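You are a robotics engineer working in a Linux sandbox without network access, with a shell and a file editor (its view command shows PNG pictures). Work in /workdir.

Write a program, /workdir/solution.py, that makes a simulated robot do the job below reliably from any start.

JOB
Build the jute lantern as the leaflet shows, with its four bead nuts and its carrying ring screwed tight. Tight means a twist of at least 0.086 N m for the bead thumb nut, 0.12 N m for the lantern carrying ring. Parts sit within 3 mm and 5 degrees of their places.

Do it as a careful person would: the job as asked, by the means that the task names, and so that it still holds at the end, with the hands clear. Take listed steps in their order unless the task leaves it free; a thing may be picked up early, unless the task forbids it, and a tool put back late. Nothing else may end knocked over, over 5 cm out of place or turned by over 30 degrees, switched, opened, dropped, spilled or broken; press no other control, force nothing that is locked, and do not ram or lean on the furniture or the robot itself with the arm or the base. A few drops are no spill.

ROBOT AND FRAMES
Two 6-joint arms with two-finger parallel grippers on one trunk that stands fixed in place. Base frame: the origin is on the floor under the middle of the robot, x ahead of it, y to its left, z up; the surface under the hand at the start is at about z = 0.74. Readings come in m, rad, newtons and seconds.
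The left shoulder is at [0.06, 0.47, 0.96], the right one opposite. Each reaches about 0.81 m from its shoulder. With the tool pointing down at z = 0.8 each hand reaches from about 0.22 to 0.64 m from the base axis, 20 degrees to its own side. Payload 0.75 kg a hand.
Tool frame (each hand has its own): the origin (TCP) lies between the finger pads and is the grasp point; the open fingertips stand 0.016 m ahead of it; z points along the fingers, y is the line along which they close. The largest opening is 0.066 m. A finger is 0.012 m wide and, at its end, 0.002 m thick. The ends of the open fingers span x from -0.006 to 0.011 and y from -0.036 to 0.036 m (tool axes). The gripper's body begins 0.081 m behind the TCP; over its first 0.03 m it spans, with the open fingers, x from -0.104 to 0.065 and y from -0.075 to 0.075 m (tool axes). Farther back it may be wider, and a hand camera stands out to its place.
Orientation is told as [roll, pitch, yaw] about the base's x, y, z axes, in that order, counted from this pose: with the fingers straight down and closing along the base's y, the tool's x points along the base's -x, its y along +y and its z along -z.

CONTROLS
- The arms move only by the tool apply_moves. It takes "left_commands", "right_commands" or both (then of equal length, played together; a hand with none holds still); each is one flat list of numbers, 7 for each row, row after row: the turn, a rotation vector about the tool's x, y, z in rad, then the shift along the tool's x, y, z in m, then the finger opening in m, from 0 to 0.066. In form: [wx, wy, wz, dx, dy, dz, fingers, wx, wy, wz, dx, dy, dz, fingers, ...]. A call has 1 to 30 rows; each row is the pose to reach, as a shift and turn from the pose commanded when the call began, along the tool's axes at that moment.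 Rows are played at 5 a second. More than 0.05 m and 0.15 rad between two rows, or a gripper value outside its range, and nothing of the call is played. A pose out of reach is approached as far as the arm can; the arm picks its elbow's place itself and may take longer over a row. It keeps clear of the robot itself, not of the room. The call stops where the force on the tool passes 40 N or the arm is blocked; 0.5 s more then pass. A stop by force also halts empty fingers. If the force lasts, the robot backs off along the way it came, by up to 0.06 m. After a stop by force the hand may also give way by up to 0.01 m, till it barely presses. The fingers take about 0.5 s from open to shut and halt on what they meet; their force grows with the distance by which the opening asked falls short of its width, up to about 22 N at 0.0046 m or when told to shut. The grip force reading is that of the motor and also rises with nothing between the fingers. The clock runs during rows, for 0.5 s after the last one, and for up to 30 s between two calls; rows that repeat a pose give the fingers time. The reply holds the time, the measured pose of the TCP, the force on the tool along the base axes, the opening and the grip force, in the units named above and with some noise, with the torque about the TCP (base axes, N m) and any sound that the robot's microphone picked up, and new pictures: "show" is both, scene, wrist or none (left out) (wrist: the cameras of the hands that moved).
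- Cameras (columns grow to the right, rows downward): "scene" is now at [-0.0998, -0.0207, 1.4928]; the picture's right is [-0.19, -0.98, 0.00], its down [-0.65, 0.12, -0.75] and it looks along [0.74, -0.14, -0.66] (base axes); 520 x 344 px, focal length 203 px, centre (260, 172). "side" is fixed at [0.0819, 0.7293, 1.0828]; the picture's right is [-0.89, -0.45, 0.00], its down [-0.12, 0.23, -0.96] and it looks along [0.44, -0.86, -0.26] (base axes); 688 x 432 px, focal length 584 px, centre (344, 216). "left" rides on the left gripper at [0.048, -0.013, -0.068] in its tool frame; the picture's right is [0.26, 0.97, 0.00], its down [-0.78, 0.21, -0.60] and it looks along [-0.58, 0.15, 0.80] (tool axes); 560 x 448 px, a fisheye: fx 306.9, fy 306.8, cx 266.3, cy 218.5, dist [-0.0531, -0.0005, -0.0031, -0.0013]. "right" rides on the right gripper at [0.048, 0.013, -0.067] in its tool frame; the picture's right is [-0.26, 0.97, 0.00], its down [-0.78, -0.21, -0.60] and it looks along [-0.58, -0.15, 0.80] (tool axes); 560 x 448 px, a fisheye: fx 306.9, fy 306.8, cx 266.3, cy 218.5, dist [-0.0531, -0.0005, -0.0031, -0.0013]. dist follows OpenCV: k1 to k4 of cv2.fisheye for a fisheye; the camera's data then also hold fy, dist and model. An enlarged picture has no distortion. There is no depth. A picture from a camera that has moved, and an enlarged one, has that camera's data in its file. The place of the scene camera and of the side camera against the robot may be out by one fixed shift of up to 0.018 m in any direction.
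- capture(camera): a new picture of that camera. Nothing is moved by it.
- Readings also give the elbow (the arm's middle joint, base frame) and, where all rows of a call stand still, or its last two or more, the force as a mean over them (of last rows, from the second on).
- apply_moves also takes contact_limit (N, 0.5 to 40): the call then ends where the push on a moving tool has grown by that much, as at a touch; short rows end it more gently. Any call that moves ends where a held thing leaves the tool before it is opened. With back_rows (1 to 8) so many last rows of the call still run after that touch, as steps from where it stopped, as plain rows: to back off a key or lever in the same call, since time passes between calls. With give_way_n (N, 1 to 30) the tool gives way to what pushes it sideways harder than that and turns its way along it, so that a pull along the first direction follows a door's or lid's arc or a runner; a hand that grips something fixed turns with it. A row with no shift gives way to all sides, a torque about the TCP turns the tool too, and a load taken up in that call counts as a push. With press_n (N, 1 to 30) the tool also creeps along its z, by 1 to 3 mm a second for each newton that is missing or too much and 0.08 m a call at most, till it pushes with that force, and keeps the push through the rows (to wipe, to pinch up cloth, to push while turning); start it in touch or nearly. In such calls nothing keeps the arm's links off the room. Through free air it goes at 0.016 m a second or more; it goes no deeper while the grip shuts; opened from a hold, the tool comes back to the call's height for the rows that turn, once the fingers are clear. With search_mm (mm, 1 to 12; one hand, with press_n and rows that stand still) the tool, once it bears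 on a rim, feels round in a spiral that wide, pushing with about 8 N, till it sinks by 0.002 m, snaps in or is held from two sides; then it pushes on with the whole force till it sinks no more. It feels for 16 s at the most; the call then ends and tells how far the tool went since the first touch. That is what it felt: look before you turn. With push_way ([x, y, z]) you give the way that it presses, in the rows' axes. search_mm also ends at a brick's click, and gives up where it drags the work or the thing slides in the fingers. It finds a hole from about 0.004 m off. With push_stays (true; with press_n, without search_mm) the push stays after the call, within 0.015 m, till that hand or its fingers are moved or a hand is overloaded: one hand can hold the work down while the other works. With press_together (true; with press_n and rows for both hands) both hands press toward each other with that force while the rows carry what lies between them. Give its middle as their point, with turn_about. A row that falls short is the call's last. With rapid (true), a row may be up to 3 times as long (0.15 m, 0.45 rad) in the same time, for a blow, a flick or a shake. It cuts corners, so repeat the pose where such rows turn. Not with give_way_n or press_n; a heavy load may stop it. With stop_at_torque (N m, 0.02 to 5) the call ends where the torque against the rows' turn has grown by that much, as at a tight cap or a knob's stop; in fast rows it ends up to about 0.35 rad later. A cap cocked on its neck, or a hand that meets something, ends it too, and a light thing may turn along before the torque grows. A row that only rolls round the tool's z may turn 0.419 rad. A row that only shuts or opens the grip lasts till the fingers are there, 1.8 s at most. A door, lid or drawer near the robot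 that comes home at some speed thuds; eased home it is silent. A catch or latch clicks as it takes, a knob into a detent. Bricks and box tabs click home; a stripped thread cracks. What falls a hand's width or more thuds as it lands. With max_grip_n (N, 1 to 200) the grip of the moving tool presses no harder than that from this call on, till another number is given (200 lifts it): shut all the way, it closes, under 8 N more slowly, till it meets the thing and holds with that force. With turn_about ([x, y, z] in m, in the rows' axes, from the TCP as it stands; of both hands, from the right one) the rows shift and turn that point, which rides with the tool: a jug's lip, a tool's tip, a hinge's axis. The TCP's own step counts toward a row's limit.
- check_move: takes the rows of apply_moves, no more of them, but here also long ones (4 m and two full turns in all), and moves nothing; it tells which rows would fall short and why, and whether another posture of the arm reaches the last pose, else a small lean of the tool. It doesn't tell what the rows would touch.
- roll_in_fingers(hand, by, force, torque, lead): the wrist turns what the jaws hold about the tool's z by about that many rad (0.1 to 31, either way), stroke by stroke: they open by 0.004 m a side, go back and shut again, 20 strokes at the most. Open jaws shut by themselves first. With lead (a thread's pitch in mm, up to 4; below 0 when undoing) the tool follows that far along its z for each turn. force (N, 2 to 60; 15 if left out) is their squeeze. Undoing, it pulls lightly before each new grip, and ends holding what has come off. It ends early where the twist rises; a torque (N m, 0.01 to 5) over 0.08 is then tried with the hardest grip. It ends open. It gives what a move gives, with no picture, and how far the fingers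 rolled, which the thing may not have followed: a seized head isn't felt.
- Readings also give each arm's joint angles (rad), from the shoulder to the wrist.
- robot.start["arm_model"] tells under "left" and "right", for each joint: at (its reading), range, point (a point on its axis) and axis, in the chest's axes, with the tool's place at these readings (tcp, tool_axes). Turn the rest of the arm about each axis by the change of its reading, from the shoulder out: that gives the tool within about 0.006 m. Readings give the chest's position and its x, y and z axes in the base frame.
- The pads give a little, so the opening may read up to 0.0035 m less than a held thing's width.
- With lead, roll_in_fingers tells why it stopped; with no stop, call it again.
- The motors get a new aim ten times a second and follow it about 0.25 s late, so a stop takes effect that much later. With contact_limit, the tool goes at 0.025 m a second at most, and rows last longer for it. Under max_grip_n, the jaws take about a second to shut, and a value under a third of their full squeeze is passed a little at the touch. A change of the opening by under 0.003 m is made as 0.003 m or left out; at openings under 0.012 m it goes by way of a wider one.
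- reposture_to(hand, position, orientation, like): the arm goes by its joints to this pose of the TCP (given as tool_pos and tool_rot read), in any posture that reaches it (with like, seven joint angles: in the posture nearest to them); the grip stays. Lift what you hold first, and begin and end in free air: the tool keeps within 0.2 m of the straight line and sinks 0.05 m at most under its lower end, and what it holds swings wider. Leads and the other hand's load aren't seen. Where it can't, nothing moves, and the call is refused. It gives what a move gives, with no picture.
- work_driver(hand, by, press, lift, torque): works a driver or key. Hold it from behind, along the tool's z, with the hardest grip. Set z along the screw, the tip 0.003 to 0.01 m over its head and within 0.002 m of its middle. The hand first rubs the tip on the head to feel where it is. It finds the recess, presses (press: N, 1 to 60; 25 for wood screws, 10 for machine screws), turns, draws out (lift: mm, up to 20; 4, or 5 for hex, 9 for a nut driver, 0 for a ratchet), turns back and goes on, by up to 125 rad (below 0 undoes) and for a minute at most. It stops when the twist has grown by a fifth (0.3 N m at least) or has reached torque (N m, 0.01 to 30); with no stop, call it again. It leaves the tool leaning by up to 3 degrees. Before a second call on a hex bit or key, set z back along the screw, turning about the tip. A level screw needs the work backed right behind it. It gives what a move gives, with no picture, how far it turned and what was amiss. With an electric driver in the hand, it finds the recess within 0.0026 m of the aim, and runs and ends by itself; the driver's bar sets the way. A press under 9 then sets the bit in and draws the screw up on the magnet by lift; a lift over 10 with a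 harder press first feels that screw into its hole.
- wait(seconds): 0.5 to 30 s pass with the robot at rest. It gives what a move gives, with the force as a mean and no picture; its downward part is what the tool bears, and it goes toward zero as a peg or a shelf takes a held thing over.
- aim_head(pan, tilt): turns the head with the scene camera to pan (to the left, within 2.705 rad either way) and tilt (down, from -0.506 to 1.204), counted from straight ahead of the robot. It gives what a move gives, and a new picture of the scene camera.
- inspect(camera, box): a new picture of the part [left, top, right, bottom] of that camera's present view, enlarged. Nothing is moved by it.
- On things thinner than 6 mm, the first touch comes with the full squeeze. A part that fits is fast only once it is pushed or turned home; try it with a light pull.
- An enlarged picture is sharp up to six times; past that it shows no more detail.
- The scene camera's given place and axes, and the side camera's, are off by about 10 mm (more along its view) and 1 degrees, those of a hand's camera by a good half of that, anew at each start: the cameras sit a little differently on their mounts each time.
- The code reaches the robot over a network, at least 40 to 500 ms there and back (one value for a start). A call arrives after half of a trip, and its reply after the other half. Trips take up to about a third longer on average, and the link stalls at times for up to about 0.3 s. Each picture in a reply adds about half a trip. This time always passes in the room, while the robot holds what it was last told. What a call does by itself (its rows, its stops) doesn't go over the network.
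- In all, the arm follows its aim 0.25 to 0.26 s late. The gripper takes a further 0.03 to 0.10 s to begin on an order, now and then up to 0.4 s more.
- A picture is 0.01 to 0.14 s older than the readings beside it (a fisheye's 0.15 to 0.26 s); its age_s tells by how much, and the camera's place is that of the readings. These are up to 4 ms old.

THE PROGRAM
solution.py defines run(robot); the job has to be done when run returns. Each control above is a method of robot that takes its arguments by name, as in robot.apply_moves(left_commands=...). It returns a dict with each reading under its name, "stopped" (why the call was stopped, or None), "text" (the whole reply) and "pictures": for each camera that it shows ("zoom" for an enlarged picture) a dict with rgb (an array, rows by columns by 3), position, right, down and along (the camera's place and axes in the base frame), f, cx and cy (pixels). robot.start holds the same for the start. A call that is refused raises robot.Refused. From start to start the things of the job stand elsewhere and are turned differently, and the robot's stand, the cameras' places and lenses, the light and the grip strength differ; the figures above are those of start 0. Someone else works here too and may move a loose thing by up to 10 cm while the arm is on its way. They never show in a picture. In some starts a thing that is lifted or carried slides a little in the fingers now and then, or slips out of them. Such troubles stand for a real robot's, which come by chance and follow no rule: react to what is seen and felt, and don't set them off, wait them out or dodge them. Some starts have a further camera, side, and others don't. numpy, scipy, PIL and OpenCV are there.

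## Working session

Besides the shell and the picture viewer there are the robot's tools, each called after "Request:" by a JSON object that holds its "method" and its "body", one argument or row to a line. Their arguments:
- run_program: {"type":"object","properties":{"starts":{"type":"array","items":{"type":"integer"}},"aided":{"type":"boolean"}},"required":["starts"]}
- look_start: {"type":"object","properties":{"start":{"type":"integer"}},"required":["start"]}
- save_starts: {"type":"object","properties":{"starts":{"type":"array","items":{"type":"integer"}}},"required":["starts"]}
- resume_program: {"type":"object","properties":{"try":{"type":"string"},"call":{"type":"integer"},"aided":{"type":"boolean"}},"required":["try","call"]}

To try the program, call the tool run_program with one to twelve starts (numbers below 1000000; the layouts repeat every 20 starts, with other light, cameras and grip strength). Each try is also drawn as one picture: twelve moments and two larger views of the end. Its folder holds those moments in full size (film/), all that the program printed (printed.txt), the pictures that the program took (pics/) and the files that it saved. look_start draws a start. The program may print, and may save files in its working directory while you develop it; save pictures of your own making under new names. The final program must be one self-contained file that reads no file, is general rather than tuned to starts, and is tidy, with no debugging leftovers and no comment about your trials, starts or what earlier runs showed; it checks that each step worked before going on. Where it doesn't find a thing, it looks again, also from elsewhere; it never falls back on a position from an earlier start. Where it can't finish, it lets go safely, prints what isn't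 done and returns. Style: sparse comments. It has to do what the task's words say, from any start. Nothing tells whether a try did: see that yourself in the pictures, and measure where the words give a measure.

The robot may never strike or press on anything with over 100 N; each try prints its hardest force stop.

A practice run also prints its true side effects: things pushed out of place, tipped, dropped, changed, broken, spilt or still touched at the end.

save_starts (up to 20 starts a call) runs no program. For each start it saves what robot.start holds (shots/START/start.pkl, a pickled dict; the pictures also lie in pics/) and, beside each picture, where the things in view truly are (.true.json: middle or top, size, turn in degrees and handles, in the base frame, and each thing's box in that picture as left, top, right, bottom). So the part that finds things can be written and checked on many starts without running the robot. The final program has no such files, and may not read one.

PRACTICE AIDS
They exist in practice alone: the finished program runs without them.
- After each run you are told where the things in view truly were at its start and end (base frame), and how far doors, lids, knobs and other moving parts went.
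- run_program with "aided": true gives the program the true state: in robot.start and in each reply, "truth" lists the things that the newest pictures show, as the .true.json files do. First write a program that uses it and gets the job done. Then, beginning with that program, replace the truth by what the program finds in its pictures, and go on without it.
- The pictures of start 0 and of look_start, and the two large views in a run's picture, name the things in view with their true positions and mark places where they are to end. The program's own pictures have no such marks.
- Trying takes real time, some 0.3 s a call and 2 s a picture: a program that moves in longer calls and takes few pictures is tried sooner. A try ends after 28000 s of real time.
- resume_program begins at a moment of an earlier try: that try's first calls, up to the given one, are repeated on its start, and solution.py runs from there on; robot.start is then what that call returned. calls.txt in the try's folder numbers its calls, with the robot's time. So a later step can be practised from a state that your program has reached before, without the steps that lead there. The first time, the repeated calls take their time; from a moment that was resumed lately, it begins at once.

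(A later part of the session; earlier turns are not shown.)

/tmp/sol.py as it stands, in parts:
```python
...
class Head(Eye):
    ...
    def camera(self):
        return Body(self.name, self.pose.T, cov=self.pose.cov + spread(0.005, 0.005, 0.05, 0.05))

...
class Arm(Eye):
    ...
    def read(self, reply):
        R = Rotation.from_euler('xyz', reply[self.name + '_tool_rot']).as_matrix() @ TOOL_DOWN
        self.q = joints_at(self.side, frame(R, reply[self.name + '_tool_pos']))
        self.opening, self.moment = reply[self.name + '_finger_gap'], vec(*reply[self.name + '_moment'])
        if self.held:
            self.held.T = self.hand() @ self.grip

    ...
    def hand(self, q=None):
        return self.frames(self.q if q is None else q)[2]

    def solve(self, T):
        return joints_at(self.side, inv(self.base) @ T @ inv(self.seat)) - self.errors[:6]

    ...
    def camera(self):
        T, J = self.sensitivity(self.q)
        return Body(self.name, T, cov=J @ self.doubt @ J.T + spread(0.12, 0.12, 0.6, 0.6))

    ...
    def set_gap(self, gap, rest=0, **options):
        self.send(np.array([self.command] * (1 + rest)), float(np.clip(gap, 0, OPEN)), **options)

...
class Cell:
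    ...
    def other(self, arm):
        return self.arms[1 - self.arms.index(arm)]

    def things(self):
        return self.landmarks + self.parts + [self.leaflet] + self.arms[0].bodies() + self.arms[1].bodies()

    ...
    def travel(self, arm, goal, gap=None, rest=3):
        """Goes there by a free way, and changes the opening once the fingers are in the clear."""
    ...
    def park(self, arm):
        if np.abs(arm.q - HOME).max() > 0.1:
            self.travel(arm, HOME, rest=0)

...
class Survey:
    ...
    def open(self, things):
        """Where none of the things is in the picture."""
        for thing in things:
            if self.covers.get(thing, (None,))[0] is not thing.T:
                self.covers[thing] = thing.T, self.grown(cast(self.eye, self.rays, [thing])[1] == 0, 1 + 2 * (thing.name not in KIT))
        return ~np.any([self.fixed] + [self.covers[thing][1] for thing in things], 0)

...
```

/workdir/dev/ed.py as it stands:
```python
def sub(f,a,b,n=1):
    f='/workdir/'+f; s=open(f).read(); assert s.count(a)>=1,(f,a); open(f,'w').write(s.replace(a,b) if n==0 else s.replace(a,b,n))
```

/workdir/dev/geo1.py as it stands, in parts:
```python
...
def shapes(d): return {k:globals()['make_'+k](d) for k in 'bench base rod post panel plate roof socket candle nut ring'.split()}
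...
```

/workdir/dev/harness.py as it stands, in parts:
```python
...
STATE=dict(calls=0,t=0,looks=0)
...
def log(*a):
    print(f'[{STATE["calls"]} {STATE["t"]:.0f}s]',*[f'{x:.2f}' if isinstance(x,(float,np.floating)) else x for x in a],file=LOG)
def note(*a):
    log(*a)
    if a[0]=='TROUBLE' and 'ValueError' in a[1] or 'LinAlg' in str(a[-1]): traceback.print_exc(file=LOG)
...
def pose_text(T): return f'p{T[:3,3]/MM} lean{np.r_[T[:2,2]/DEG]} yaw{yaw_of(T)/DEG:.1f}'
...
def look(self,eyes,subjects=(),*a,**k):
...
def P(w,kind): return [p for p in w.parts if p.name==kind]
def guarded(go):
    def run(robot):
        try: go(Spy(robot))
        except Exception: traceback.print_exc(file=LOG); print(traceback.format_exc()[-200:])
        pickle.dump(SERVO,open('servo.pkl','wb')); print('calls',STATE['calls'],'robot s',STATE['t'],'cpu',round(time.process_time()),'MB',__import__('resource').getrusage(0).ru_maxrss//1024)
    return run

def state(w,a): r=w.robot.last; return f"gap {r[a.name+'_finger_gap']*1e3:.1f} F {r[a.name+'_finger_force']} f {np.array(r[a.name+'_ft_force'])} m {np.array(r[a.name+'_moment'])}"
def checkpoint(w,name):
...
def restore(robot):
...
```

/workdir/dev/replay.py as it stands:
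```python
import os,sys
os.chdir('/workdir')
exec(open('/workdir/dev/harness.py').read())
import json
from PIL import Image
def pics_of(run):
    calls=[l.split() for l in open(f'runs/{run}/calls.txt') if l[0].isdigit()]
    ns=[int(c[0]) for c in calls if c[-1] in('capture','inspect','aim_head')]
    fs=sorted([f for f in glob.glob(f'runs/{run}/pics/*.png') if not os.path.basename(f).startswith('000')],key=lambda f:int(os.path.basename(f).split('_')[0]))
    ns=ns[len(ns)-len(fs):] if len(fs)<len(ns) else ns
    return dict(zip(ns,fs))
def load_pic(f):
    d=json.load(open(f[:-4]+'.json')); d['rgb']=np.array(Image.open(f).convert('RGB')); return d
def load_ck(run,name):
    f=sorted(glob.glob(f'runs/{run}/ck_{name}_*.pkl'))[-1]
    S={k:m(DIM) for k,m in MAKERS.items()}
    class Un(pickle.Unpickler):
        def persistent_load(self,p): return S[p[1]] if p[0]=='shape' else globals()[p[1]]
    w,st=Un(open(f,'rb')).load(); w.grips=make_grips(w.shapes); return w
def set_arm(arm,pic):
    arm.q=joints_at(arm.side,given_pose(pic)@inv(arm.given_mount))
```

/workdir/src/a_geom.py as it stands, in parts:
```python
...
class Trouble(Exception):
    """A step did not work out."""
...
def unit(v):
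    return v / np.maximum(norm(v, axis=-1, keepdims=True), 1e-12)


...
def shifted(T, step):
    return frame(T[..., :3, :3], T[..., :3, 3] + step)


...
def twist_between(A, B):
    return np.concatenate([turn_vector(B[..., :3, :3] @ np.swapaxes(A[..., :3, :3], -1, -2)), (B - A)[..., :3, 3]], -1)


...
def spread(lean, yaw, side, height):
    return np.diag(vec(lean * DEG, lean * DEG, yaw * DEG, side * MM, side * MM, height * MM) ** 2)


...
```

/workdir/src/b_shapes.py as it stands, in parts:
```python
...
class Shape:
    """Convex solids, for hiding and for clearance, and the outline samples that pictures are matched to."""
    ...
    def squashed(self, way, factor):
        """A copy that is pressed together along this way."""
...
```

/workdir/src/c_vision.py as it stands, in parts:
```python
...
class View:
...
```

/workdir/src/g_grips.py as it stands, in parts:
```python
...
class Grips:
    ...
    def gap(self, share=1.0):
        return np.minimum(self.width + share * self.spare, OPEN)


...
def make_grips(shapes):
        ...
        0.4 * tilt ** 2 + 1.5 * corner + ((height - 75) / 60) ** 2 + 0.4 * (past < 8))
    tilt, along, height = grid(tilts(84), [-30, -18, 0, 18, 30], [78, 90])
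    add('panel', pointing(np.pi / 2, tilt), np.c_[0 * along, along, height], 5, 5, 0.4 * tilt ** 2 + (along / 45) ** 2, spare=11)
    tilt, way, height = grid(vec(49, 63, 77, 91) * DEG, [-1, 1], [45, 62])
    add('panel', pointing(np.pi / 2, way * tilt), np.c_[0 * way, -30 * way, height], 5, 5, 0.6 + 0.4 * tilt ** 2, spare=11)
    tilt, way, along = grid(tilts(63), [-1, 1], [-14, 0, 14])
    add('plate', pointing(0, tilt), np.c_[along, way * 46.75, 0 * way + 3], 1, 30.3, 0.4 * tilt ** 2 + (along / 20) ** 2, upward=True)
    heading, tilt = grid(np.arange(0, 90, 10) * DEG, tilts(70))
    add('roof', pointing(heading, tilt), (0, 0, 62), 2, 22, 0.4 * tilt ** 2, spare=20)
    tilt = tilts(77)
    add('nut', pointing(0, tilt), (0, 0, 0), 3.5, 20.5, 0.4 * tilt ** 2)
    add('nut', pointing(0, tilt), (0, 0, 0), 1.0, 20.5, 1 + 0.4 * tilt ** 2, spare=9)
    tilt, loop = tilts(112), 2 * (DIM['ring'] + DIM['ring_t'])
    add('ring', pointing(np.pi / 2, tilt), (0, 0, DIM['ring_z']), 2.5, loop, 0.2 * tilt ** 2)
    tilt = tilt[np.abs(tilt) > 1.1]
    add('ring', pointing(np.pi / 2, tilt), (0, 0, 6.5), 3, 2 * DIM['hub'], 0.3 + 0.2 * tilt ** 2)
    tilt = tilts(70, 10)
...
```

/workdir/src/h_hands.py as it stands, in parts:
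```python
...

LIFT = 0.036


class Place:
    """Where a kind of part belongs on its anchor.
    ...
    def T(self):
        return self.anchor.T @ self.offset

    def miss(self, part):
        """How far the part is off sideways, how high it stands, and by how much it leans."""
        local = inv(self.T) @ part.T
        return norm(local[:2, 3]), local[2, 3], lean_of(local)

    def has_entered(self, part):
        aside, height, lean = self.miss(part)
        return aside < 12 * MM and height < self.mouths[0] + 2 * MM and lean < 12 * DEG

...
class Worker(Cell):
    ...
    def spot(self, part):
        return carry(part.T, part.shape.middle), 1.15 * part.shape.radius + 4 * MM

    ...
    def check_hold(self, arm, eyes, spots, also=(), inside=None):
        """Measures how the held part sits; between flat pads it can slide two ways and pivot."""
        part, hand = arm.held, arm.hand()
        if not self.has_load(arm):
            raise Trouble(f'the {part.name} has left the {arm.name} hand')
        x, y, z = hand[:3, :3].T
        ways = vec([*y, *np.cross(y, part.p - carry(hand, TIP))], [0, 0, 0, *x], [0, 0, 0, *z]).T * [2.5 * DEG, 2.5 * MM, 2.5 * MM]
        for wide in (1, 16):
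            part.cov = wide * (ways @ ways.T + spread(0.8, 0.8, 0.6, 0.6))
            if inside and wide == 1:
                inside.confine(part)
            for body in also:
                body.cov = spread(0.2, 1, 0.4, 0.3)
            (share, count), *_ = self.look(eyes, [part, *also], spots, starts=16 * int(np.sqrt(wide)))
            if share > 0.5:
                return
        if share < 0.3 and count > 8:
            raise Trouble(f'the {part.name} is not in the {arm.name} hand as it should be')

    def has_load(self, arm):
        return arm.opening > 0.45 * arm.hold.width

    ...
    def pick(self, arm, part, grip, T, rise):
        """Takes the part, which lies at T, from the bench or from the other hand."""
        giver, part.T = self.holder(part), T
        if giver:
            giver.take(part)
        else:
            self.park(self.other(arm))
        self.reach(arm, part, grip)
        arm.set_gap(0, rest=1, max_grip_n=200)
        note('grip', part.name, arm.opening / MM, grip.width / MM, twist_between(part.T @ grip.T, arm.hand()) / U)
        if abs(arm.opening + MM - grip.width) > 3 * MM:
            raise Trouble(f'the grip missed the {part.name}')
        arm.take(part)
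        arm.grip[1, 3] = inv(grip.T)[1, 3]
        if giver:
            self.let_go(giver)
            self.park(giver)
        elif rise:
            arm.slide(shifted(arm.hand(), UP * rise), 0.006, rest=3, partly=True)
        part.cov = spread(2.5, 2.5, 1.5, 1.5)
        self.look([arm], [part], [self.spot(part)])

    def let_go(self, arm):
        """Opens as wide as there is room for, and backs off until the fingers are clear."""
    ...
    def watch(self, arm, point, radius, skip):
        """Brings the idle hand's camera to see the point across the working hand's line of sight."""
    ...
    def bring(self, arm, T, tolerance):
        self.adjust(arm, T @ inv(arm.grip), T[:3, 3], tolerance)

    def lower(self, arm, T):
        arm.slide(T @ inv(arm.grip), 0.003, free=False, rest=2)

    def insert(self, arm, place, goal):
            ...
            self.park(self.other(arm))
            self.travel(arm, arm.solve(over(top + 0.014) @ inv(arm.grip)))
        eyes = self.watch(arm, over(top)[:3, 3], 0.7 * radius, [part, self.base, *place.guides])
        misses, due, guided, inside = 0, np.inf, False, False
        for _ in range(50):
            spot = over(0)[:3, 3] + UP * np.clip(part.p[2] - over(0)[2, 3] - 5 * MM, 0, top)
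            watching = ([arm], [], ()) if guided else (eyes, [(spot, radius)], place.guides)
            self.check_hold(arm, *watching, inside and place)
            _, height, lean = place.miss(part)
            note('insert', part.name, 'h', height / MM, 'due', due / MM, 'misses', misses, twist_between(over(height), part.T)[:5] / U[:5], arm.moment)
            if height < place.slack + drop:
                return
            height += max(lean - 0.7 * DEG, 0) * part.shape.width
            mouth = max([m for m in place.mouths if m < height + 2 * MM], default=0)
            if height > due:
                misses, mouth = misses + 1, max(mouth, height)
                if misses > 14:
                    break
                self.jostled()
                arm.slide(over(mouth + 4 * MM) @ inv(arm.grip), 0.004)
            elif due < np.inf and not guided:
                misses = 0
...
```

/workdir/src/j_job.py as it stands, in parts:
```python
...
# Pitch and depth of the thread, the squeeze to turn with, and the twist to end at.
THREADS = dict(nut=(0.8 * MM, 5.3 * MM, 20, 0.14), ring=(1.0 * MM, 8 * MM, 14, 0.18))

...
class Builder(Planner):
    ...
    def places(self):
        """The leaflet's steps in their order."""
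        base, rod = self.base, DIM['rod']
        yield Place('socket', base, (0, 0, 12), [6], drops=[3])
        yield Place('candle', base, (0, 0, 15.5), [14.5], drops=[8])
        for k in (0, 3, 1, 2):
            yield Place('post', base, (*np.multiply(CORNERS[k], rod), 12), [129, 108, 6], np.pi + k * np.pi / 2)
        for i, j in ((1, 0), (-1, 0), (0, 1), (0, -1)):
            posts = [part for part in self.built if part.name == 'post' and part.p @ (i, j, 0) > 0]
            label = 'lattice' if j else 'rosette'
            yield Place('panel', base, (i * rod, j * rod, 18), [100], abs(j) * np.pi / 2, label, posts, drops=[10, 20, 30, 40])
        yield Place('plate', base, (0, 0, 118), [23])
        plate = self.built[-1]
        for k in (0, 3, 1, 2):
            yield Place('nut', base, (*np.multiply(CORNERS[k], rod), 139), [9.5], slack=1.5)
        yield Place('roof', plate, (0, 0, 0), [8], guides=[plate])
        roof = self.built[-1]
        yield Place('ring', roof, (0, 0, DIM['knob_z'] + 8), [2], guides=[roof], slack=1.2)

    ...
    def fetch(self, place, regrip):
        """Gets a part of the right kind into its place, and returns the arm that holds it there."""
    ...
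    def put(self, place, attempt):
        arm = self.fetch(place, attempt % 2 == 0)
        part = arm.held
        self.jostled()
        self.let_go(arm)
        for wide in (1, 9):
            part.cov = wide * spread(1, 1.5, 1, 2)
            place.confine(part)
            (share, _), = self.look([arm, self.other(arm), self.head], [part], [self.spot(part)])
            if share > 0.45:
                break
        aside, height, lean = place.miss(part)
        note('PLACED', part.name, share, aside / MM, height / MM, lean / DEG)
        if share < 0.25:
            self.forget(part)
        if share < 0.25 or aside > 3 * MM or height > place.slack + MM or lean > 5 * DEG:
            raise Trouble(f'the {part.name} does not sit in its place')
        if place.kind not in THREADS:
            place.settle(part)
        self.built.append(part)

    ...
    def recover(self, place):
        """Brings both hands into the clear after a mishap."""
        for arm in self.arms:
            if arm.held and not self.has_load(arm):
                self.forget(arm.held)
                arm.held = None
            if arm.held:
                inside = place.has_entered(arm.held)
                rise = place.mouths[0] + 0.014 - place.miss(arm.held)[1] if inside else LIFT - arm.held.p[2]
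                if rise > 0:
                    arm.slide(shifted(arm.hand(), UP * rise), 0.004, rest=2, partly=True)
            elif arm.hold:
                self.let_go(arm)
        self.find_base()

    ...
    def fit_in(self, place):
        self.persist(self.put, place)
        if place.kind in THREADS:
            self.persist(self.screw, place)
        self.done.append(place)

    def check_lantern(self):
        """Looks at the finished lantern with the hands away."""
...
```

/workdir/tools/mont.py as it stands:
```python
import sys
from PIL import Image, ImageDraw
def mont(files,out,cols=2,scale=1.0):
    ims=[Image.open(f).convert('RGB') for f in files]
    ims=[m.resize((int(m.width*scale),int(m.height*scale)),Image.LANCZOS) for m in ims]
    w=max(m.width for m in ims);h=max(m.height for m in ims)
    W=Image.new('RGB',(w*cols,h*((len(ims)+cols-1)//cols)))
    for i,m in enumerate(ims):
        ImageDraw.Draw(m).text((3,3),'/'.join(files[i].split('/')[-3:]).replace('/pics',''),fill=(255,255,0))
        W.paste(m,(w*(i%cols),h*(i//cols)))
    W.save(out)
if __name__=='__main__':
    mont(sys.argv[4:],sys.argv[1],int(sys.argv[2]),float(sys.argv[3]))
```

View /tmp/m.png

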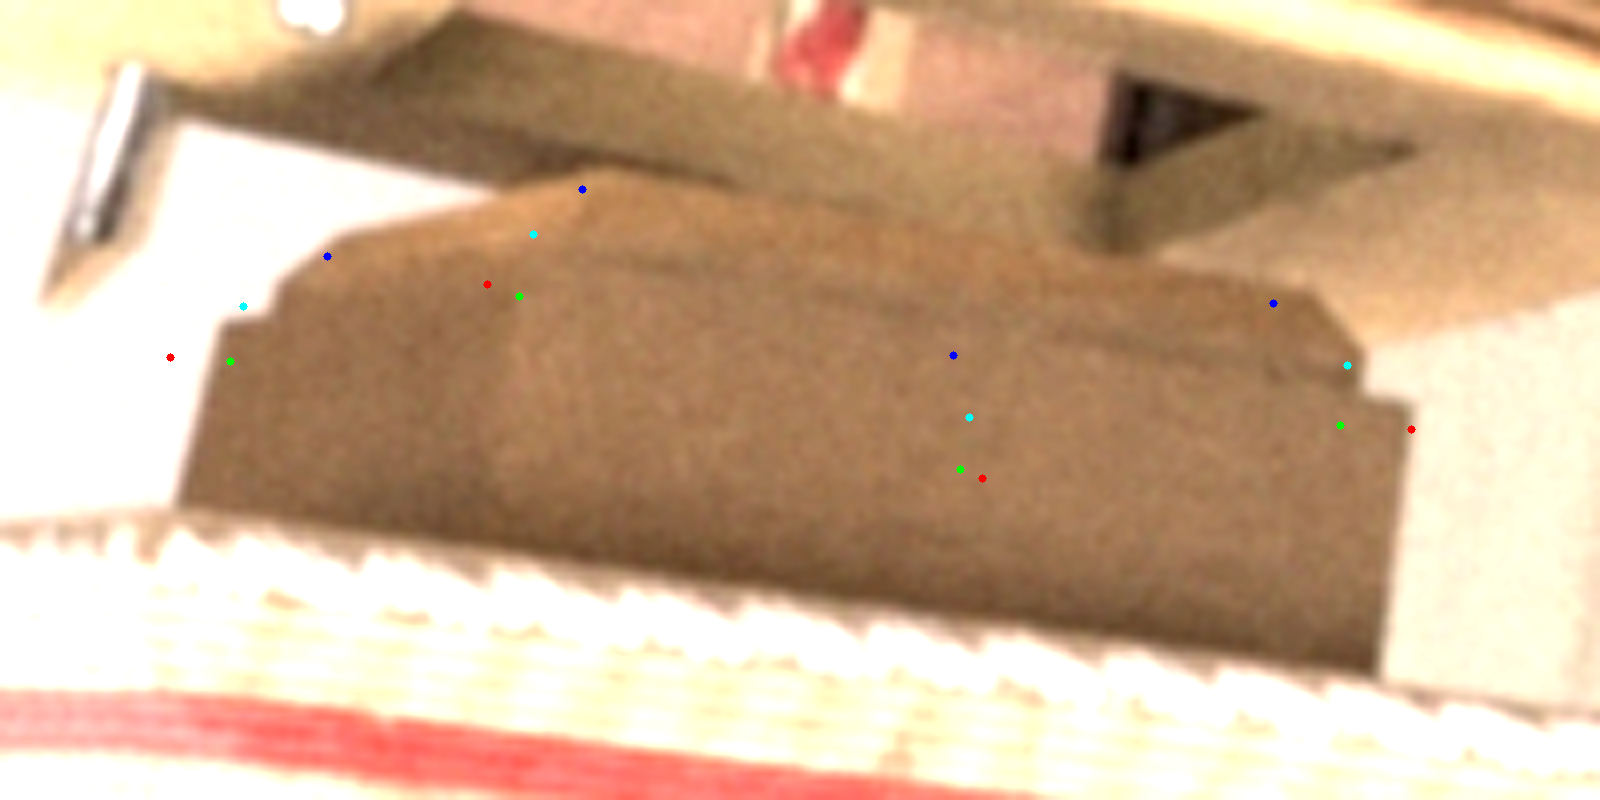

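```bash
cd /workdir && python3 - <<'EOF'
exec(open('/workdir/dev/ed.py').read())
sub('src/h_hands.py','LIFT = 0.036\n','LIFT = 0.036\n# The parts that give in a grip, and the squeeze to hold them with.\nSOFT = dict(roof=7, ring=12)\n')
sub('src/h_hands.py','''        arm.set_gap(0, rest=1, max_grip_n=200)
''','''        arm.set_gap(0, rest=1, max_grip_n=SOFT.get(part.name, 200))
''')
sub('src/h_hands.py','''        if abs(arm.opening + MM - grip.width) > 3 * MM:
            raise Trouble(f'the grip missed the {part.name}')
''','''        given = grip.width - arm.opening - 0.7 * MM
        if not -2.7 * MM < given < (10 if part.name in SOFT else 3.3) * MM:
            raise Trouble(f'the grip missed the {part.name}')
        if part.name in SOFT:
            part.shape = part.shape.squashed(grip.T[:3, 1], 1 - max(given, 0) / grip.width)
''')
sub('src/h_hands.py','''        arm.held = None
        arm.set_gap(grip.gap(max''','''        if arm.held:
            arm.held.shape, arm.held = self.shapes[arm.held.name], None
        arm.set_gap(grip.gap(max''')
sub('src/g_grips.py',"(0, 0, 62), 2, 22, 0.4 * tilt ** 2, spare=20)","(0, 0, 62), 2, 2 * DIM['knob'], 0.4 * tilt ** 2)")
sub('src/j_job.py',"yield Place('roof', plate, (0, 0, 0), [8], guides=[plate])","yield Place('roof', plate, (0, 0, 0.7), [7], guides=[plate])")
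EOF
cat > solution.py <<'EOF'
exec(open('/workdir/dev/harness.py').read())
_insert=Worker.insert
def insert(self,arm,place,goal):
    if place.kind!='ring': return _insert(self,arm,place,goal)
    part=arm.held; goal=inv(place.T)@goal; goal[2,3]=0
    over=lambda h: shifted(place.T@goal,UP*(h-8)*MM)
    self.park(self.other(arm)); self.travel(arm,arm.solve(over(22)@inv(arm.grip)))
    eyes=self.watch(arm,over(10)[:3,3],.021,[part,self.base,*place.guides])
    def see(h):
        self.check_hold(arm,eyes,[(over(10)[:3,3],.03)],place.guides); log('PROBE',h,twist_between(over(0),part.T)/U,state(self,arm))
    see(22); self.bring(arm,over(13),.5*MM); see(13); self.bring(arm,over(12),.4*MM)
    for h in (8,5,2,-1):
        self.lower(arm,over(h)); see(h)
Worker.insert=insert
def go(robot):
    w,name=restore(robot)
    pl=list(w.places()) if 0 else None
    for n,place in enumerate(w.places()):
        if n<int(name) or place.kind=='nut': continue
        log('STEP',n,place.kind)
        if place.kind=='roof':
            w.put(place,1); checkpoint(w,str(n+1))
        else:
            arm=w.fetch(place,False); part=arm.held; w.let_go(arm); part.cov=spread(3,3,2,3)
            w.look([arm,w.other(arm),w.head],[part],[w.spot(part)]); log('RING',place.miss(part)); w.built.append(part); checkpoint(w,'17')
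run=guarded(go)
EOF
tools/ck 017_start64
```

```text
0:71 3:132 4:199 5:274 6:340 11:383 16:444 
```

Request:
{"method": "resume_program", "body": {
  "try": "017_start64",
  "call": 386
}}

```text
start 64: the program ran to its end; ended at 616 s after 0 calls; force stops 0; side effects: none; picture: runs/018_start64/film.png
truly, at the start (base frame, m): brass candle socket middle [0.318, 0.289, 0.758], turned -17.0 degrees; battery candle middle [0.399, -0.422, 0.777], turned 87.0 degrees; grooved lantern post middle [0.325, 0.105, 0.802], turned 90.0 degrees; grooved lantern post middle [0.325, 0.04, 0.802], turned -180.0 degrees; grooved lantern post middle [0.325, -0.23, 0.802], turned 90.0 degrees; grooved lantern post middle [0.325, -0.295, 0.802], turned -180.0 degrees; rosette panel middle [0.435, 0.24, 0.8], turned -90.0 degrees; rosette panel middle [0.535, -0.43, 0.8], turned -90.0 degrees; lattice panel middle [0.435, -0.43, 0.8], turned -90.0 degrees; lattice panel middle [0.535, 0.24, 0.8], turned -90.0 degrees; lantern top plate middle [0.49, 0.095, 0.761], turned -90.0 degrees; lantern roof middle [0.486, -0.259, 0.787], turned -170.0 degrees; bead thumb nut middle [0.289, -0.081, 0.756], turned 90.0 degrees; bead thumb nut middle [0.282, -0.168, 0.756], turned 173.0 degrees; bead thumb nut middle [0.375, -0.319, 0.756], turned 107.0 degrees; bead thumb nut middle [0.266, -0.282, 0.756], turned -115.0 degrees
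truly, at the end (base frame, m): brass candle socket middle [0.318, 0.289, 0.758], turned -17.0 degrees; battery candle middle [0.399, -0.422, 0.777], turned 87.0 degrees; grooved lantern post middle [0.409, -0.142, 0.814], turned 0.0 degrees; grooved lantern post middle [0.409, -0.049, 0.814], turned -90.0 degrees; grooved lantern post middle [0.5, -0.05, 0.814], turned -180.0 degrees; grooved lantern post middle [0.501, -0.141, 0.814], turned 90.0 degrees; rosette panel middle [0.435, 0.24, 0.8], turned -90.0 degrees; rosette panel middle [0.535, -0.43, 0.8], turned -90.0 degrees; lattice panel middle [0.435, -0.43, 0.8], turned -90.0 degrees; lattice panel middle [0.535, 0.24, 0.8], turned -90.0 degrees; lantern top plate middle [0.455, -0.096, 0.871], turned 180.0 degrees; lantern roof middle [0.486, -0.259, 0.787], turned -170.0 degrees; bead thumb nut middle [0.289, -0.081, 0.756], turned 90.0 degrees; bead thumb nut middle [0.282, -0.168, 0.756], turned 173.0 degrees; bead thumb nut middle [0.375, -0.319, 0.756], turned 107.0 degrees; bead thumb nut middle [0.266, -0.282, 0.756], turned -115.0 degrees

  File "<string>", line 60, in run
  File "solution.py", line 16, in go
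    w,name=restore(robot)
           ~~~~~~~^^^^^^^
  File "<string>", line 84, in restore
IndexError: list index out of range

calls 0 robot s 0 cpu 1 MB 90
```

Request:
{"method": "resume_program", "body": {
  "try": "017_start64",
  "call": 383
}}

```text
start 64: the program ran to its end; ended at 803 s after 119 calls; force stops 0; side effects: none; picture: runs/019_start64/film.png
truly, at the start (base frame, m): brass candle socket middle [0.318, 0.289, 0.758], turned -17.0 degrees; battery candle middle [0.399, -0.422, 0.777], turned 87.0 degrees; grooved lantern post middle [0.325, 0.105, 0.802], turned 90.0 degrees; grooved lantern post middle [0.325, 0.04, 0.802], turned -180.0 degrees; grooved lantern post middle [0.325, -0.23, 0.802], turned 90.0 degrees; grooved lantern post middle [0.325, -0.295, 0.802], turned -180.0 degrees; rosette panel middle [0.435, 0.24, 0.8], turned -90.0 degrees; rosette panel middle [0.535, -0.43, 0.8], turned -90.0 degrees; lattice panel middle [0.435, -0.43, 0.8], turned -90.0 degrees; lattice panel middle [0.535, 0.24, 0.8], turned -90.0 degrees; lantern top plate middle [0.49, 0.095, 0.761], turned -90.0 degrees; lantern roof middle [0.486, -0.259, 0.787], turned -170.0 degrees; bead thumb nut middle [0.289, -0.081, 0.756], turned 90.0 degrees; bead thumb nut middle [0.282, -0.168, 0.756], turned 173.0 degrees; bead thumb nut middle [0.375, -0.319, 0.756], turned 107.0 degrees; bead thumb nut middle [0.266, -0.282, 0.756], turned -115.0 degrees
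truly, at the end (base frame, m): brass candle socket middle [0.318, 0.289, 0.758], turned -17.0 degrees; battery candle middle [0.399, -0.422, 0.777], turned 87.0 degrees; grooved lantern post middle [0.409, -0.141, 0.814], turned 0.0 degrees; grooved lantern post middle [0.409, -0.049, 0.814], turned -90.0 degrees; grooved lantern post middle [0.501, -0.049, 0.814], turned -180.0 degrees; grooved lantern post middle [0.501, -0.141, 0.814], turned 90.0 degrees; rosette panel middle [0.435, 0.24, 0.8], turned -90.0 degrees; rosette panel middle [0.535, -0.43, 0.8], turned -90.0 degrees; lattice panel middle [0.435, -0.43, 0.8], turned -90.0 degrees; lattice panel middle [0.535, 0.24, 0.8], turned -90.0 degrees; lantern top plate middle [0.454, -0.096, 0.871], turned 180.0 degrees; lantern roof middle [0.455, -0.096, 0.906], turned 180.0 degrees; bead thumb nut middle [0.289, -0.081, 0.756], turned 90.0 degrees; bead thumb nut middle [0.282, -0.168, 0.756], turned 173.0 degrees; bead thumb nut middle [0.375, -0.319, 0.756], turned 107.0 degrees; bead thumb nut middle [0.266, -0.282, 0.756], turned -115.0 degrees
calls 505 robot s 800.6 cpu 21 MB 225
```

```bash
cd /workdir; d=$(ls -d runs/* | tail -1); echo $d; grep -v "look[0-9]" $d/log.txt | cut -c1-200
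```

```text
runs/019_start64
[0 0s] restore /workdir/runs/017_start64/ck_11_386_614.6.pkl 614.60
[386 615s] STEP 15 roof
[394 639s] GONE roof [  32.16 -164.57   -0.69] 0.89 1.00
[394 639s] FOUND roof 0.80 0.91 0.90 p[  31.13 -164.22    0.47] lean[0.16 0.01] yaw10.3
[394 639s] EXAMINED roof p[  31.1  -164.15    0.46] lean[ 0.2  -0.11] yaw10.4
[394 639s] PLAN roof 0.03 pick right
[396 645s]     roof 0.85/307 p[  31.15 -164.23   -0.01] lean[ 0.13 -0.1 ] yaw10.4 d [-0.01 -0.06  0.08  0.05 -0.07 -0.47]
[399 651s] grip roof 27.90 30.00 [ 0.04  0.2  -0.18 -0.88  0.86 -2.46]
[401 654s]     roof 0.56/295 p[  29.88 -159.97   37.78] lean[ 1.59 -2.17] yaw13.1 d [ 2.2   1.42  2.66 -0.43  3.32 -0.21]
[401 654s] PLAN roof 0.02 insert right
[408 670s]     roof 0.55/873 p[ -0.81  -1.35 137.4 ] lean[ 0.01 -0.52] yaw-0.2 d [ 0.55 -0.27  0.01 -0.33  0.85  0.35]
[408 670s]     plate 0.76/300 p[ -0.    -1.59 118.3 ] lean[ 0.21 -0.09] yaw89.9 d [ 0.09  0.21  0.11 -0.01 -0.05  0.29]
[408 670s] insert roof h 18.40 due inf misses 0 [ 0.43 -0.21 -0.12 -0.8   0.25] [-0.17  0.15  0.04]
[415 677s]     roof 0.55/902 p[ -1.08   0.02 120.52] lean[ 0.76 -1.24] yaw0.9 d [ 1.12  0.71  0.93 -0.94  0.79  0.29]
[415 677s]     plate 0.74/227 p[ -0.35  -1.66 118.31] lean[ 0.37 -0.16] yaw90.4 d [ 0.07  0.15  0.44 -0.35 -0.07  0.01]
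[415 677s] insert roof h 1.50 due 5.00 misses 0 [ 1.08  0.39  0.5  -0.73  1.69] [ 0.14 -0.15 -0.01]
[420 682s]     roof 0.57/912 p[ -0.07   0.7  119.96] lean[-0.27 -1.46] yaw1.4 d [ 1.15 -0.63  0.89  0.63  1.9   1.47]
[420 682s]     plate 0.73/229 p[ -0.2   -1.61 118.28] lean[ 0.49 -0.13] yaw90.2 d [-0.03  0.12 -0.23  0.15  0.06 -0.03]
[420 682s] insert roof h 0.97 due 1.30 misses 0 [ 1.33 -0.77  1.25  0.12  2.31] [-0.08  0.25  0.02]
[427 689s]     roof 0.80/990 p[ -0.18  -2.07 119.54] lean[ 0.13 -0.3 ] yaw0.1 d [-1.16  0.41 -1.29  0.04 -1.27 -0.21]
[427 689s] PLACED roof 0.80 0.35 0.58 0.38
[427 689s] CHECKPOINT 16
[427 689s] STEP 16 ring
[436 712s] GONE ring [-159.75 -274.14   11.26] 1.00 0.97
[437 712s] FOUND ring 0.69 0.85 1.00 p[-161.12 -272.83   14.1 ] lean[  0.13 -56.11] yaw1.2
[437 712s] EXAMINED ring p[-161.11 -272.78   14.06] lean[  0.18 -56.15] yaw1.0
[437 712s] PLAN ring 0.82 pick right
[440 723s]     ring 0.58/228 p[-161.54 -272.84   13.97] lean[  0.02 -56.15] yaw-179.5 d [ 0.01  0.29 -0.11 -0.42 -0.07 -0.09]
[448 736s] grip ring 23.40 24.00 [ 0.19 -0.34 -0.53 -0.09 -0.55  0.04]
[450 739s]     ring 0.66/90 p[-160.35 -273.44   50.63] lean[  0.76 -56.39] yaw-179.0 d [-1.13  0.51  0.69 -0.61  0.22 -0.21]
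[450 739s] PLAN ring 0.69 insert right
[459 760s]     ring 0.72/339 p[ -0.04  -4.25 201.18] lean[1.07 1.8 ] yaw15.2 d [-1.43  0.08  0.07 -0.16 -0.54 -0.22]
[459 760s]     roof 0.76/691 p[ -0.06  -2.38 119.21] lean[ 0.17 -0.03] yaw-0.1 d [-0.1  -0.3  -0.21  0.14 -0.23  0.25]
[459 760s] PROBE 22 [-1.83  0.9   0.34 -0.2  -1.83 14.97] gap 23.4 F 9.8 f [-4.2 -1.2  0.2] m [-0.01 -0.04 -0.08]
[468 767s]     ring 0.71/353 p[  0.41  -2.71 199.57] lean[ 0.04 -0.04] yaw15.1 d [ 0.38  0.12 -0.    0.01 -0.12  1.32]
[468 767s]     roof 0.75/673 p[ -0.03  -2.35 119.23] lean[0.13 0.06] yaw0.2 d [-0.1  -0.04  0.29  0.03  0.03  0.02]
[468 767s] PROBE 13 [ 0.1  -0.1  -0.08  0.28 -0.44 13.34] gap 23.4 F 9.7 f [-0.1  0.3 -4.7] m [-0.06 -0.07 -0.09]
[479 778s]     ring 0.72/384 p[ -0.05  -2.58 193.08] lean[ 0.2  -0.25] yaw15.3 d [ 0.65  0.2  -0.06  0.19 -0.12 -1.43]
[479 778s]     roof 0.75/646 p[ -0.26  -2.55 119.63] lean[ 0.09 -0.06] yaw-0.0 d [ 0.12 -0.05 -0.21 -0.22 -0.2   0.41]
[479 778s] PROBE 8 [0.19 0.11 0.33 0.1  0.04 6.44] gap 23.4 F 9.2 f [-8.4 -4.1  1.6] m [-0.07  0.07  0.17]
[485 782s]     ring 0.72/392 p[ -0.37  -2.47 193.35] lean[-0.2  -0.26] yaw15.0 d [ 0.05  0.02  0.07 -0.15  0.13  0.43]
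[485 782s]     roof 0.74/641 p[ -0.29  -2.54 119.87] lean[-0.18 -0.02] yaw-0.2 d [-0.04 -0.27 -0.19 -0.03  0.01  0.23]
[485 782s] PROBE 5 [ 0.24 -0.02  0.19  0.15  0.1   6.48] gap 23.4 F 9.7 f [ 5.5  1.8 -1.8] m [-0.02 -0.02  0.  ]
[491 788s]     ring 0.71/393 p[ -0.08  -1.98 193.3 ] lean[-0.03 -0.23] yaw14.8 d [-0.67  0.29 -0.07 -0.09 -0.11  0.12]
[491 788s]     roof 0.74/636 p[ -0.25  -2.02 119.89] lean[ 0.04 -0.05] yaw-0.1 d [0.03 0.22 0.14 0.04 0.52 0.02]
[491 788s] PROBE 2 [ 0.17 -0.07 -0.12  0.12  0.11  6.42] gap 23.4 F 9.9 f [ 0.5 -1.8  6.9] m [0.13 0.15 0.2 ]
[497 792s]     ring 0.72/390 p[  0.4   -1.1  193.28] lean[ 0.06 -0.42] yaw14.5 d [-0.36  0.12 -0.07 -0.3  -0.19 -0.28]
[497 792s]     roof 0.73/634 p[  0.08  -1.3  119.91] lean[0.12 0.06] yaw-0.2 d [-0.11  0.08 -0.15  0.33  0.72  0.02]
[497 792s] PROBE -1 [ 0.48 -0.06 -0.23  0.17  0.12  6.37] gap 23.4 F 9.4 f [-0.3 -0.8  8.9] m [-0.06  0.08  0.06]
[505 801s]     ring 0.73/439 p[  0.22  -1.3  193.6 ] lean[ 0.1  -0.05] yaw14.9 d [-0.38  0.08  0.44 -0.32 -0.27  0.74]
[505 801s] RING (np.float64(1.7225265567000155e-05), np.float64(-0.0012974813058615475), 0.0016713026007316653)
[505 801s] CHECKPOINT 17
```

```bash
cd /workdir
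head -3 runs/019_start64/calls.txt; ls runs/019_start64/pics/*.png | xargs -n1 basename | sort -n | head -30 | tr '\n' ' '; grep -n "look" runs/019_start64/log.txt | head -9 | cut -c1-80
```

```text
1 2.2 s reposture_to
2 4.1 s reposture_to
3 5.4 s aim_head
434_zoom.png 435_zoom.png 437_right.png 438_zoom.png 440_right.png 445_right.png 450_right.png 451_left.png 452_zoom.png 453_zoom.png 457_right.png 458_left.png 459_zoom.png 460_zoom.png 462_right.png 463_left.png 464_zoom.png 465_zoom.png 469_right.png 470_left.png 471_zoom.png 472_zoom.png 477_zoom.png 478_zoom.png 480_right.png 481_zoom.png 482_zoom.png 483_zoom.png 485_right.png 486_zoom.png 3:[391 631s] look66 q=0.68 s[-0.   -0.   -0.   -0.    0.06 -0.06] base [ 0.13 -0
4:[394 639s] look67 q=0.74 r[-0.   -0.   -0.01  0.18  0.02 -0.04] s[-0.   -0.   
9:[396 645s] look68 q=0.64 r[-0.   -0.02 -0.    0.07 -0.01  0.07] base [ 0.1  -0
12:[401 654s] look69 q=0.54 r[ 0.   -0.   -0.   -0.01 -0.02  0.05] base [ 0.08 -
15:[408 670s] look70 q=0.71 r[ 0.   -0.   -0.01  0.01  0.12 -0.03] l[ 0.01 -0.01
19:[415 677s] look71 q=0.71 r[ 0.   -0.01 -0.   -0.07 -0.07 -0.02] l[-0.    0.  
23:[420 682s] look72 q=0.71 r[ 0.   -0.01 -0.    0.02 -0.03  0.  ] l[-0.   -0.  
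27:[427 689s] look73 q=0.69 r[ 0.    0.    0.    0.   -0.01  0.05] l[-0.   -0.  
32:[432 706s] look74 q=0.70 s[-0.   -0.   -0.    0.04  0.05 -0.04] base [ 0.06  
```

```bash
cd /workdir && cat > /tmp/r5.py <<'EOF'
exec(open('/workdir/dev/replay.py').read())
w=load_ck('017_start64','11'); a,b=w.arms; D='runs/019_start64/pics/'
roof=P(w,'roof')[0]; S=w.shapes['roof']
ps=[load_pic(D+f+'.png') for f in ('450_right','451_left','452_zoom','453_zoom')]; set_arm(a,ps[0]); set_arm(b,ps[1]); a.opening=.0279
T0=at(-.0008,-.0013,.1374,0); way=a.hand()[:3,1]; way[2]=0; way=unit(way); side=np.cross(UP,way)
for f,g in itertools.product((.88,.90,.92,.94,.96,1),(1,1.02,1.04)):
    roof.shape=S.squashed(way,f).squashed(side,g); roof.T=T0; roof.cov=spread(2,2,2,2)
    cams=[a.camera(),b.camera(),w.head.camera()]; vs=[View(p,c) for p,c in zip(ps,[cams[0],cams[1],cams[1],cams[2]])]
    print(f,g,fit(vs,w.things(),cams+[roof],w.landmarks+w.built+[roof],starts=24)[roof],pose_text(roof.T))
EOF
python3 /tmp/r5.py
```

```text
0.88 1 (0.6751779317855835, 903) p[ -0.45  -5.11 137.63] lean[-0.49  2.01] yaw-2.0
0.88 1.02 (0.6574854850769043, 896) p[ -0.27  -5.26 137.67] lean[-0.39  2.  ] yaw-2.5
0.88 1.04 (0.5916268229484558, 887) p[  1.15  -4.89 137.22] lean[-0.34  1.3 ] yaw-3.3
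0.9 1 (0.6111614108085632, 899) p[ -0.12  -4.56 137.15] lean[0.23 1.03] yaw-2.6
0.9 1.02 (0.5921324491500854, 884) p[ -0.15  -3.38 137.56] lean[0.77 1.12] yaw-2.8
0.9 1.04 (0.5550717115402222, 885) p[  2.28  -2.72 137.29] lean[-0.78  0.45] yaw-2.4
0.92 1 (0.5622252225875854, 895) p[ -1.43  -2.62 137.32] lean[0.13 0.37] yaw-1.2
0.92 1.02 (0.5813324451446533, 884) p[ -0.49  -2.38 137.43] lean[0.94 0.46] yaw-2.3
0.92 1.04 (0.5456879734992981, 884) p[  2.59  -1.78 137.2 ] lean[-0.63 -0.15] yaw-1.9
0.94 1 (0.561467170715332, 894) p[ -1.86  -1.78 137.31] lean[ 0.29 -0.2 ] yaw-0.8
0.94 1.02 (0.5456756353378296, 876) p[ -2.18  -1.48 137.5 ] lean[-0.02 -0.17] yaw-1.0
0.94 1.04 (0.5358642935752869, 876) p[  2.37  -1.09 136.99] lean[-0.24 -0.77] yaw-1.6
0.96 1 (0.5305257439613342, 869) p[ -3.04  -0.84 137.8 ] lean[-0.36 -0.18] yaw0.5
0.96 1.02 (0.5301712155342102, 860) p[ -2.62  -0.39 137.33] lean[-0.28 -0.8 ] yaw0.0
0.96 1.04 (0.5200729370117188, 844) p[ -3.09  -0.04 137.27] lean[ 0.03 -1.04] yaw-0.6
1 1 (0.5129069089889526, 853) p[ -2.59   0.79 137.65] lean[-0.27 -1.13] yaw1.3
1 1.02 (0.505332887172699, 841) p[ -3.07   1.39 137.82] lean[ 0.4  -1.34] yaw0.6
1 1.04 (0.4808329939842224, 854) p[ -0.8    1.86 136.94] lean[-0.16 -2.28] yaw0.6
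```

```bash
cd /workdir && sed -i 's/itertools.product((.88,.90,.92,.94,.96,1),(1,1.02,1.04))/itertools.product((.78,.80,.82,.84,.85,.86,.87,.88),(.98,1,1.02))/' /tmp/r5.py && python3 /tmp/r5.py; python3 tools/mont.py /tmp/m.png 2 1.4 runs/019_start64/pics/450_right.png runs/019_start64/pics/453_zoom.png
```

```text
0.78 0.98 (0.619019091129303, 913) p[ -1.29  -1.82 138.29] lean[-1.36  3.06] yaw-2.8
0.78 1 (0.6131660342216492, 909) p[ -0.7   -5.85 137.87] lean[-1.82  3.58] yaw-0.8
0.78 1.02 (0.6429897546768188, 911) p[ -1.5   -9.56 138.38] lean[-0.77  5.37] yaw-4.6
0.8 0.98 (0.6239988207817078, 912) p[ -1.54  -3.08 138.15] lean[-0.8   3.02] yaw-3.4
0.8 1 (0.6876882910728455, 922) p[ -1.96  -9.07 138.25] lean[-0.27  4.82] yaw-4.4
0.8 1.02 (0.6610692739486694, 916) p[ -1.88  -8.62 138.45] lean[-0.03  4.9 ] yaw-4.6
0.82 0.98 (0.6819953322410583, 913) p[ -1.68  -8.08 137.93] lean[-0.66  4.03] yaw-3.3
0.82 1 (0.6871715784072876, 921) p[ -1.53  -8.   138.1 ] lean[-0.32  4.09] yaw-3.9
0.82 1.02 (0.6588611006736755, 910) p[ -1.53  -7.95 138.25] lean[0.07 4.23] yaw-4.4
0.84 0.98 (0.649634599685669, 910) p[ -1.84  -6.58 137.68] lean[0.09 3.03] yaw-4.7
0.84 1 (0.6825368404388428, 909) p[ -1.89  -6.19 138.04] lean[0.28 2.92] yaw-3.6
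0.84 1.02 (0.6655022501945496, 903) p[ -2.33  -6.02 138.24] lean[0.91 3.14] yaw-3.8
0.85 0.98 (0.6764398217201233, 914) p[ -1.49  -5.89 137.78] lean[-0.4   2.63] yaw-2.4
0.85 1 (0.6990925073623657, 902) p[ -1.39  -5.92 137.98] lean[0.01 2.76] yaw-3.2
0.85 1.02 (0.682743489742279, 894) p[ -1.4   -5.72 138.1 ] lean[0.59 2.92] yaw-3.7
0.86 0.98 (0.6817417740821838, 916) p[ -1.31  -5.67 137.79] lean[-0.5   2.47] yaw-2.1
0.86 1 (0.7030006051063538, 904) p[ -0.99  -5.37 137.95] lean[-0.3  2.5] yaw-2.6
0.86 1.02 (0.6693345904350281, 906) p[  0.89  -5.17 138.08] lean[-0.92  2.55] yaw-2.9
0.87 0.98 (0.6742110848426819, 917) p[ -1.06  -5.12 137.8 ] lean[-0.65  2.24] yaw-1.5
0.87 1 (0.6946440935134888, 906) p[ -0.82  -5.15 137.83] lean[-0.41  2.27] yaw-2.2
0.87 1.02 (0.6614035964012146, 902) p[  1.43  -5.01 137.58] lean[-0.92  1.97] yaw-2.7
0.88 0.98 (0.6612406969070435, 912) p[ -0.76  -5.08 137.67] lean[-0.74  2.06] yaw-1.2
0.88 1 (0.6751779317855835, 903) p[ -0.45  -5.11 137.63] lean[-0.49  2.01] yaw-2.0
0.88 1.02 (0.6574854850769043, 896) p[ -0.27  -5.26 137.67] lean[-0.39  2.  ] yaw-2.5
```

View /tmp/m.png

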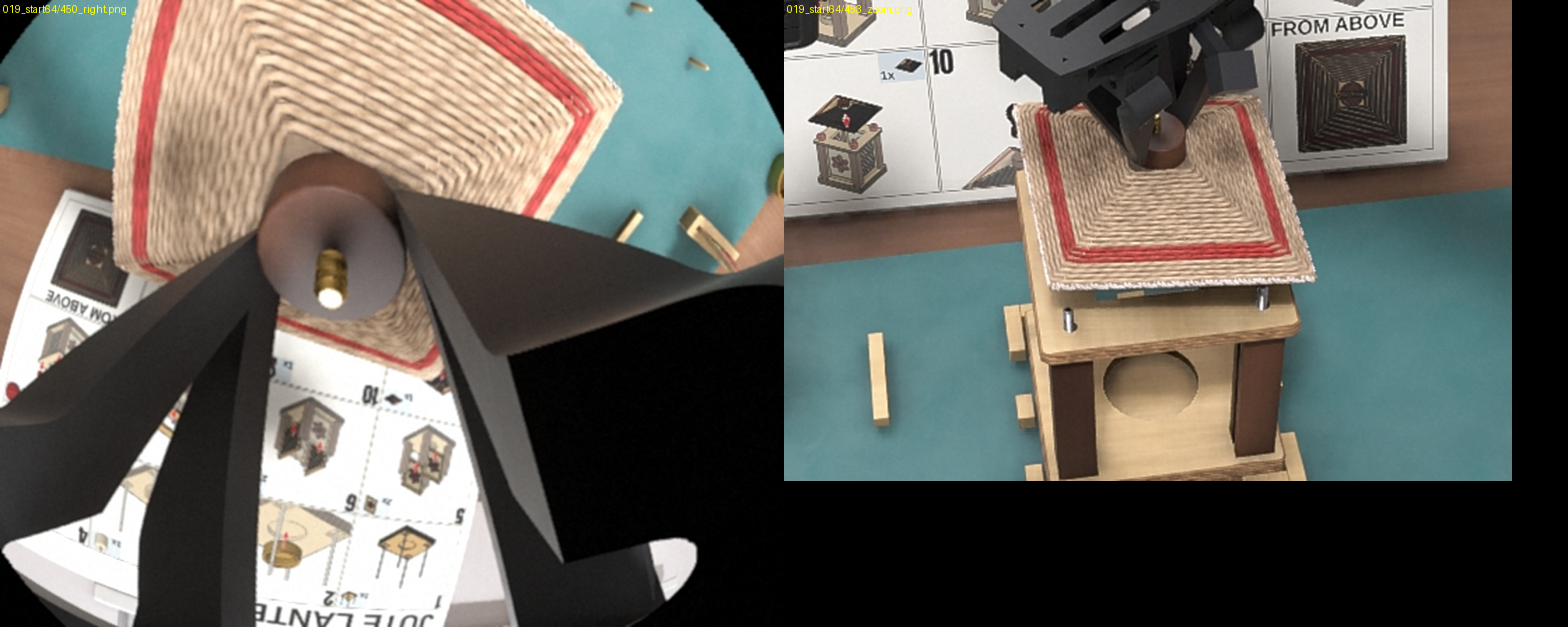

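```bash
cd /workdir && python3 - <<'EOF'
exec(open('/workdir/dev/ed.py').read())
sub('src/h_hands.py','''        given = grip.width - arm.opening - 0.7 * MM
        if not -2.7 * MM < given < (10 if part.name in SOFT else 3.3) * MM:
            raise Trouble(f'the grip missed the {part.name}')
        if part.name in SOFT:
            part.shape = part.shape.squashed(grip.T[:3, 1], 1 - max(given, 0) / grip.width)
''','''        if not -2 * MM < grip.width - arm.opening < (10 if part.name in SOFT else 4) * MM:
            raise Trouble(f'the grip missed the {part.name}')
''')
sub('src/h_hands.py','''        part.cov = spread(2.5, 2.5, 1.5, 1.5)
        self.look([arm], [part], [self.spot(part)])
''','''        self.squash(arm)
        part.cov = spread(2.5, 2.5, 1.5, 1.5)
        self.look([arm], [part], [self.spot(part)])
''')
sub('src/h_hands.py','''        x, y, z = hand[:3, :3].T
''','''        self.squash(arm)
        x, y, z = hand[:3, :3].T
''')
sub('src/h_hands.py','''    def has_load(self, arm):''','''    def squash(self, arm):
        if arm.held.name in SOFT:
            note('squash', state(self, arm))
            factor = min((arm.opening + 0.7 * MM) / arm.hold.width, 1)
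            arm.held.shape = self.shapes[arm.held.name].squashed(arm.grip[1, :3], factor)

    def has_load(self, arm):''')
sub('src/h_hands.py','''    def has_entered(self, part):''','''    def rise(self, part):
        """How high the part's highest side stands over its seat."""
        _, height, lean = self.miss(part)
        return height + max(lean - 0.7 * DEG, 0) * part.shape.width

    def has_entered(self, part):''')
sub('src/h_hands.py','''            _, height, lean = place.miss(part)
            note('insert\'''','''            height = place.miss(part)[1]
            note('insert\'''')
sub('src/h_hands.py','''            height += max(lean - 0.7 * DEG, 0) * part.shape.width
''','''            height = place.rise(part)
''')
sub('src/j_job.py',"aside > 3 * MM or height > place.slack + MM or lean > 5 * DEG:\n            raise Trouble(f'the {part.name} does not sit","aside > 3 * MM or place.rise(part) > place.slack + MM or lean > 5 * DEG:\n            raise Trouble(f'the {part.name} does not sit")
sub('src/j_job.py',"(0, 0, 0.7), [7], guides=[plate])","(0, 0, 1), [7], guides=[plate])")
sub('src/j_job.py',"DIM['knob_z'] + 8), [2], guides=[roof], slack=1.2)","DIM['knob_z'] + 6.4), [3.6], guides=[roof], slack=1.0)")
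sub('src/j_job.py',"ring=(1.0 * MM, 8 * MM, 14, 0.18)","ring=(1.0 * MM, 6.4 * MM, 12, 0.18)")
EOF
cat > solution.py <<'EOF'
exec(open('/workdir/dev/harness.py').read())
def go(robot):
    w,name=restore(robot)
    for n,place in enumerate(w.places()):
        if n<int(name) or place.kind=='nut': continue
        log('STEP',n,place.kind); w.fit_in(place); checkpoint(w,str(n+1))
    w.check_lantern()
_play=Arm.play
def play(self,*a,**k):
    if STATE['t']>1200: raise RuntimeError('time')
    return _play(self,*a,**k)
Arm.play=play
Builder.persist=lambda self,step,place: step(place,1)
run=guarded(go)
EOF
```

```text
(no output)
```

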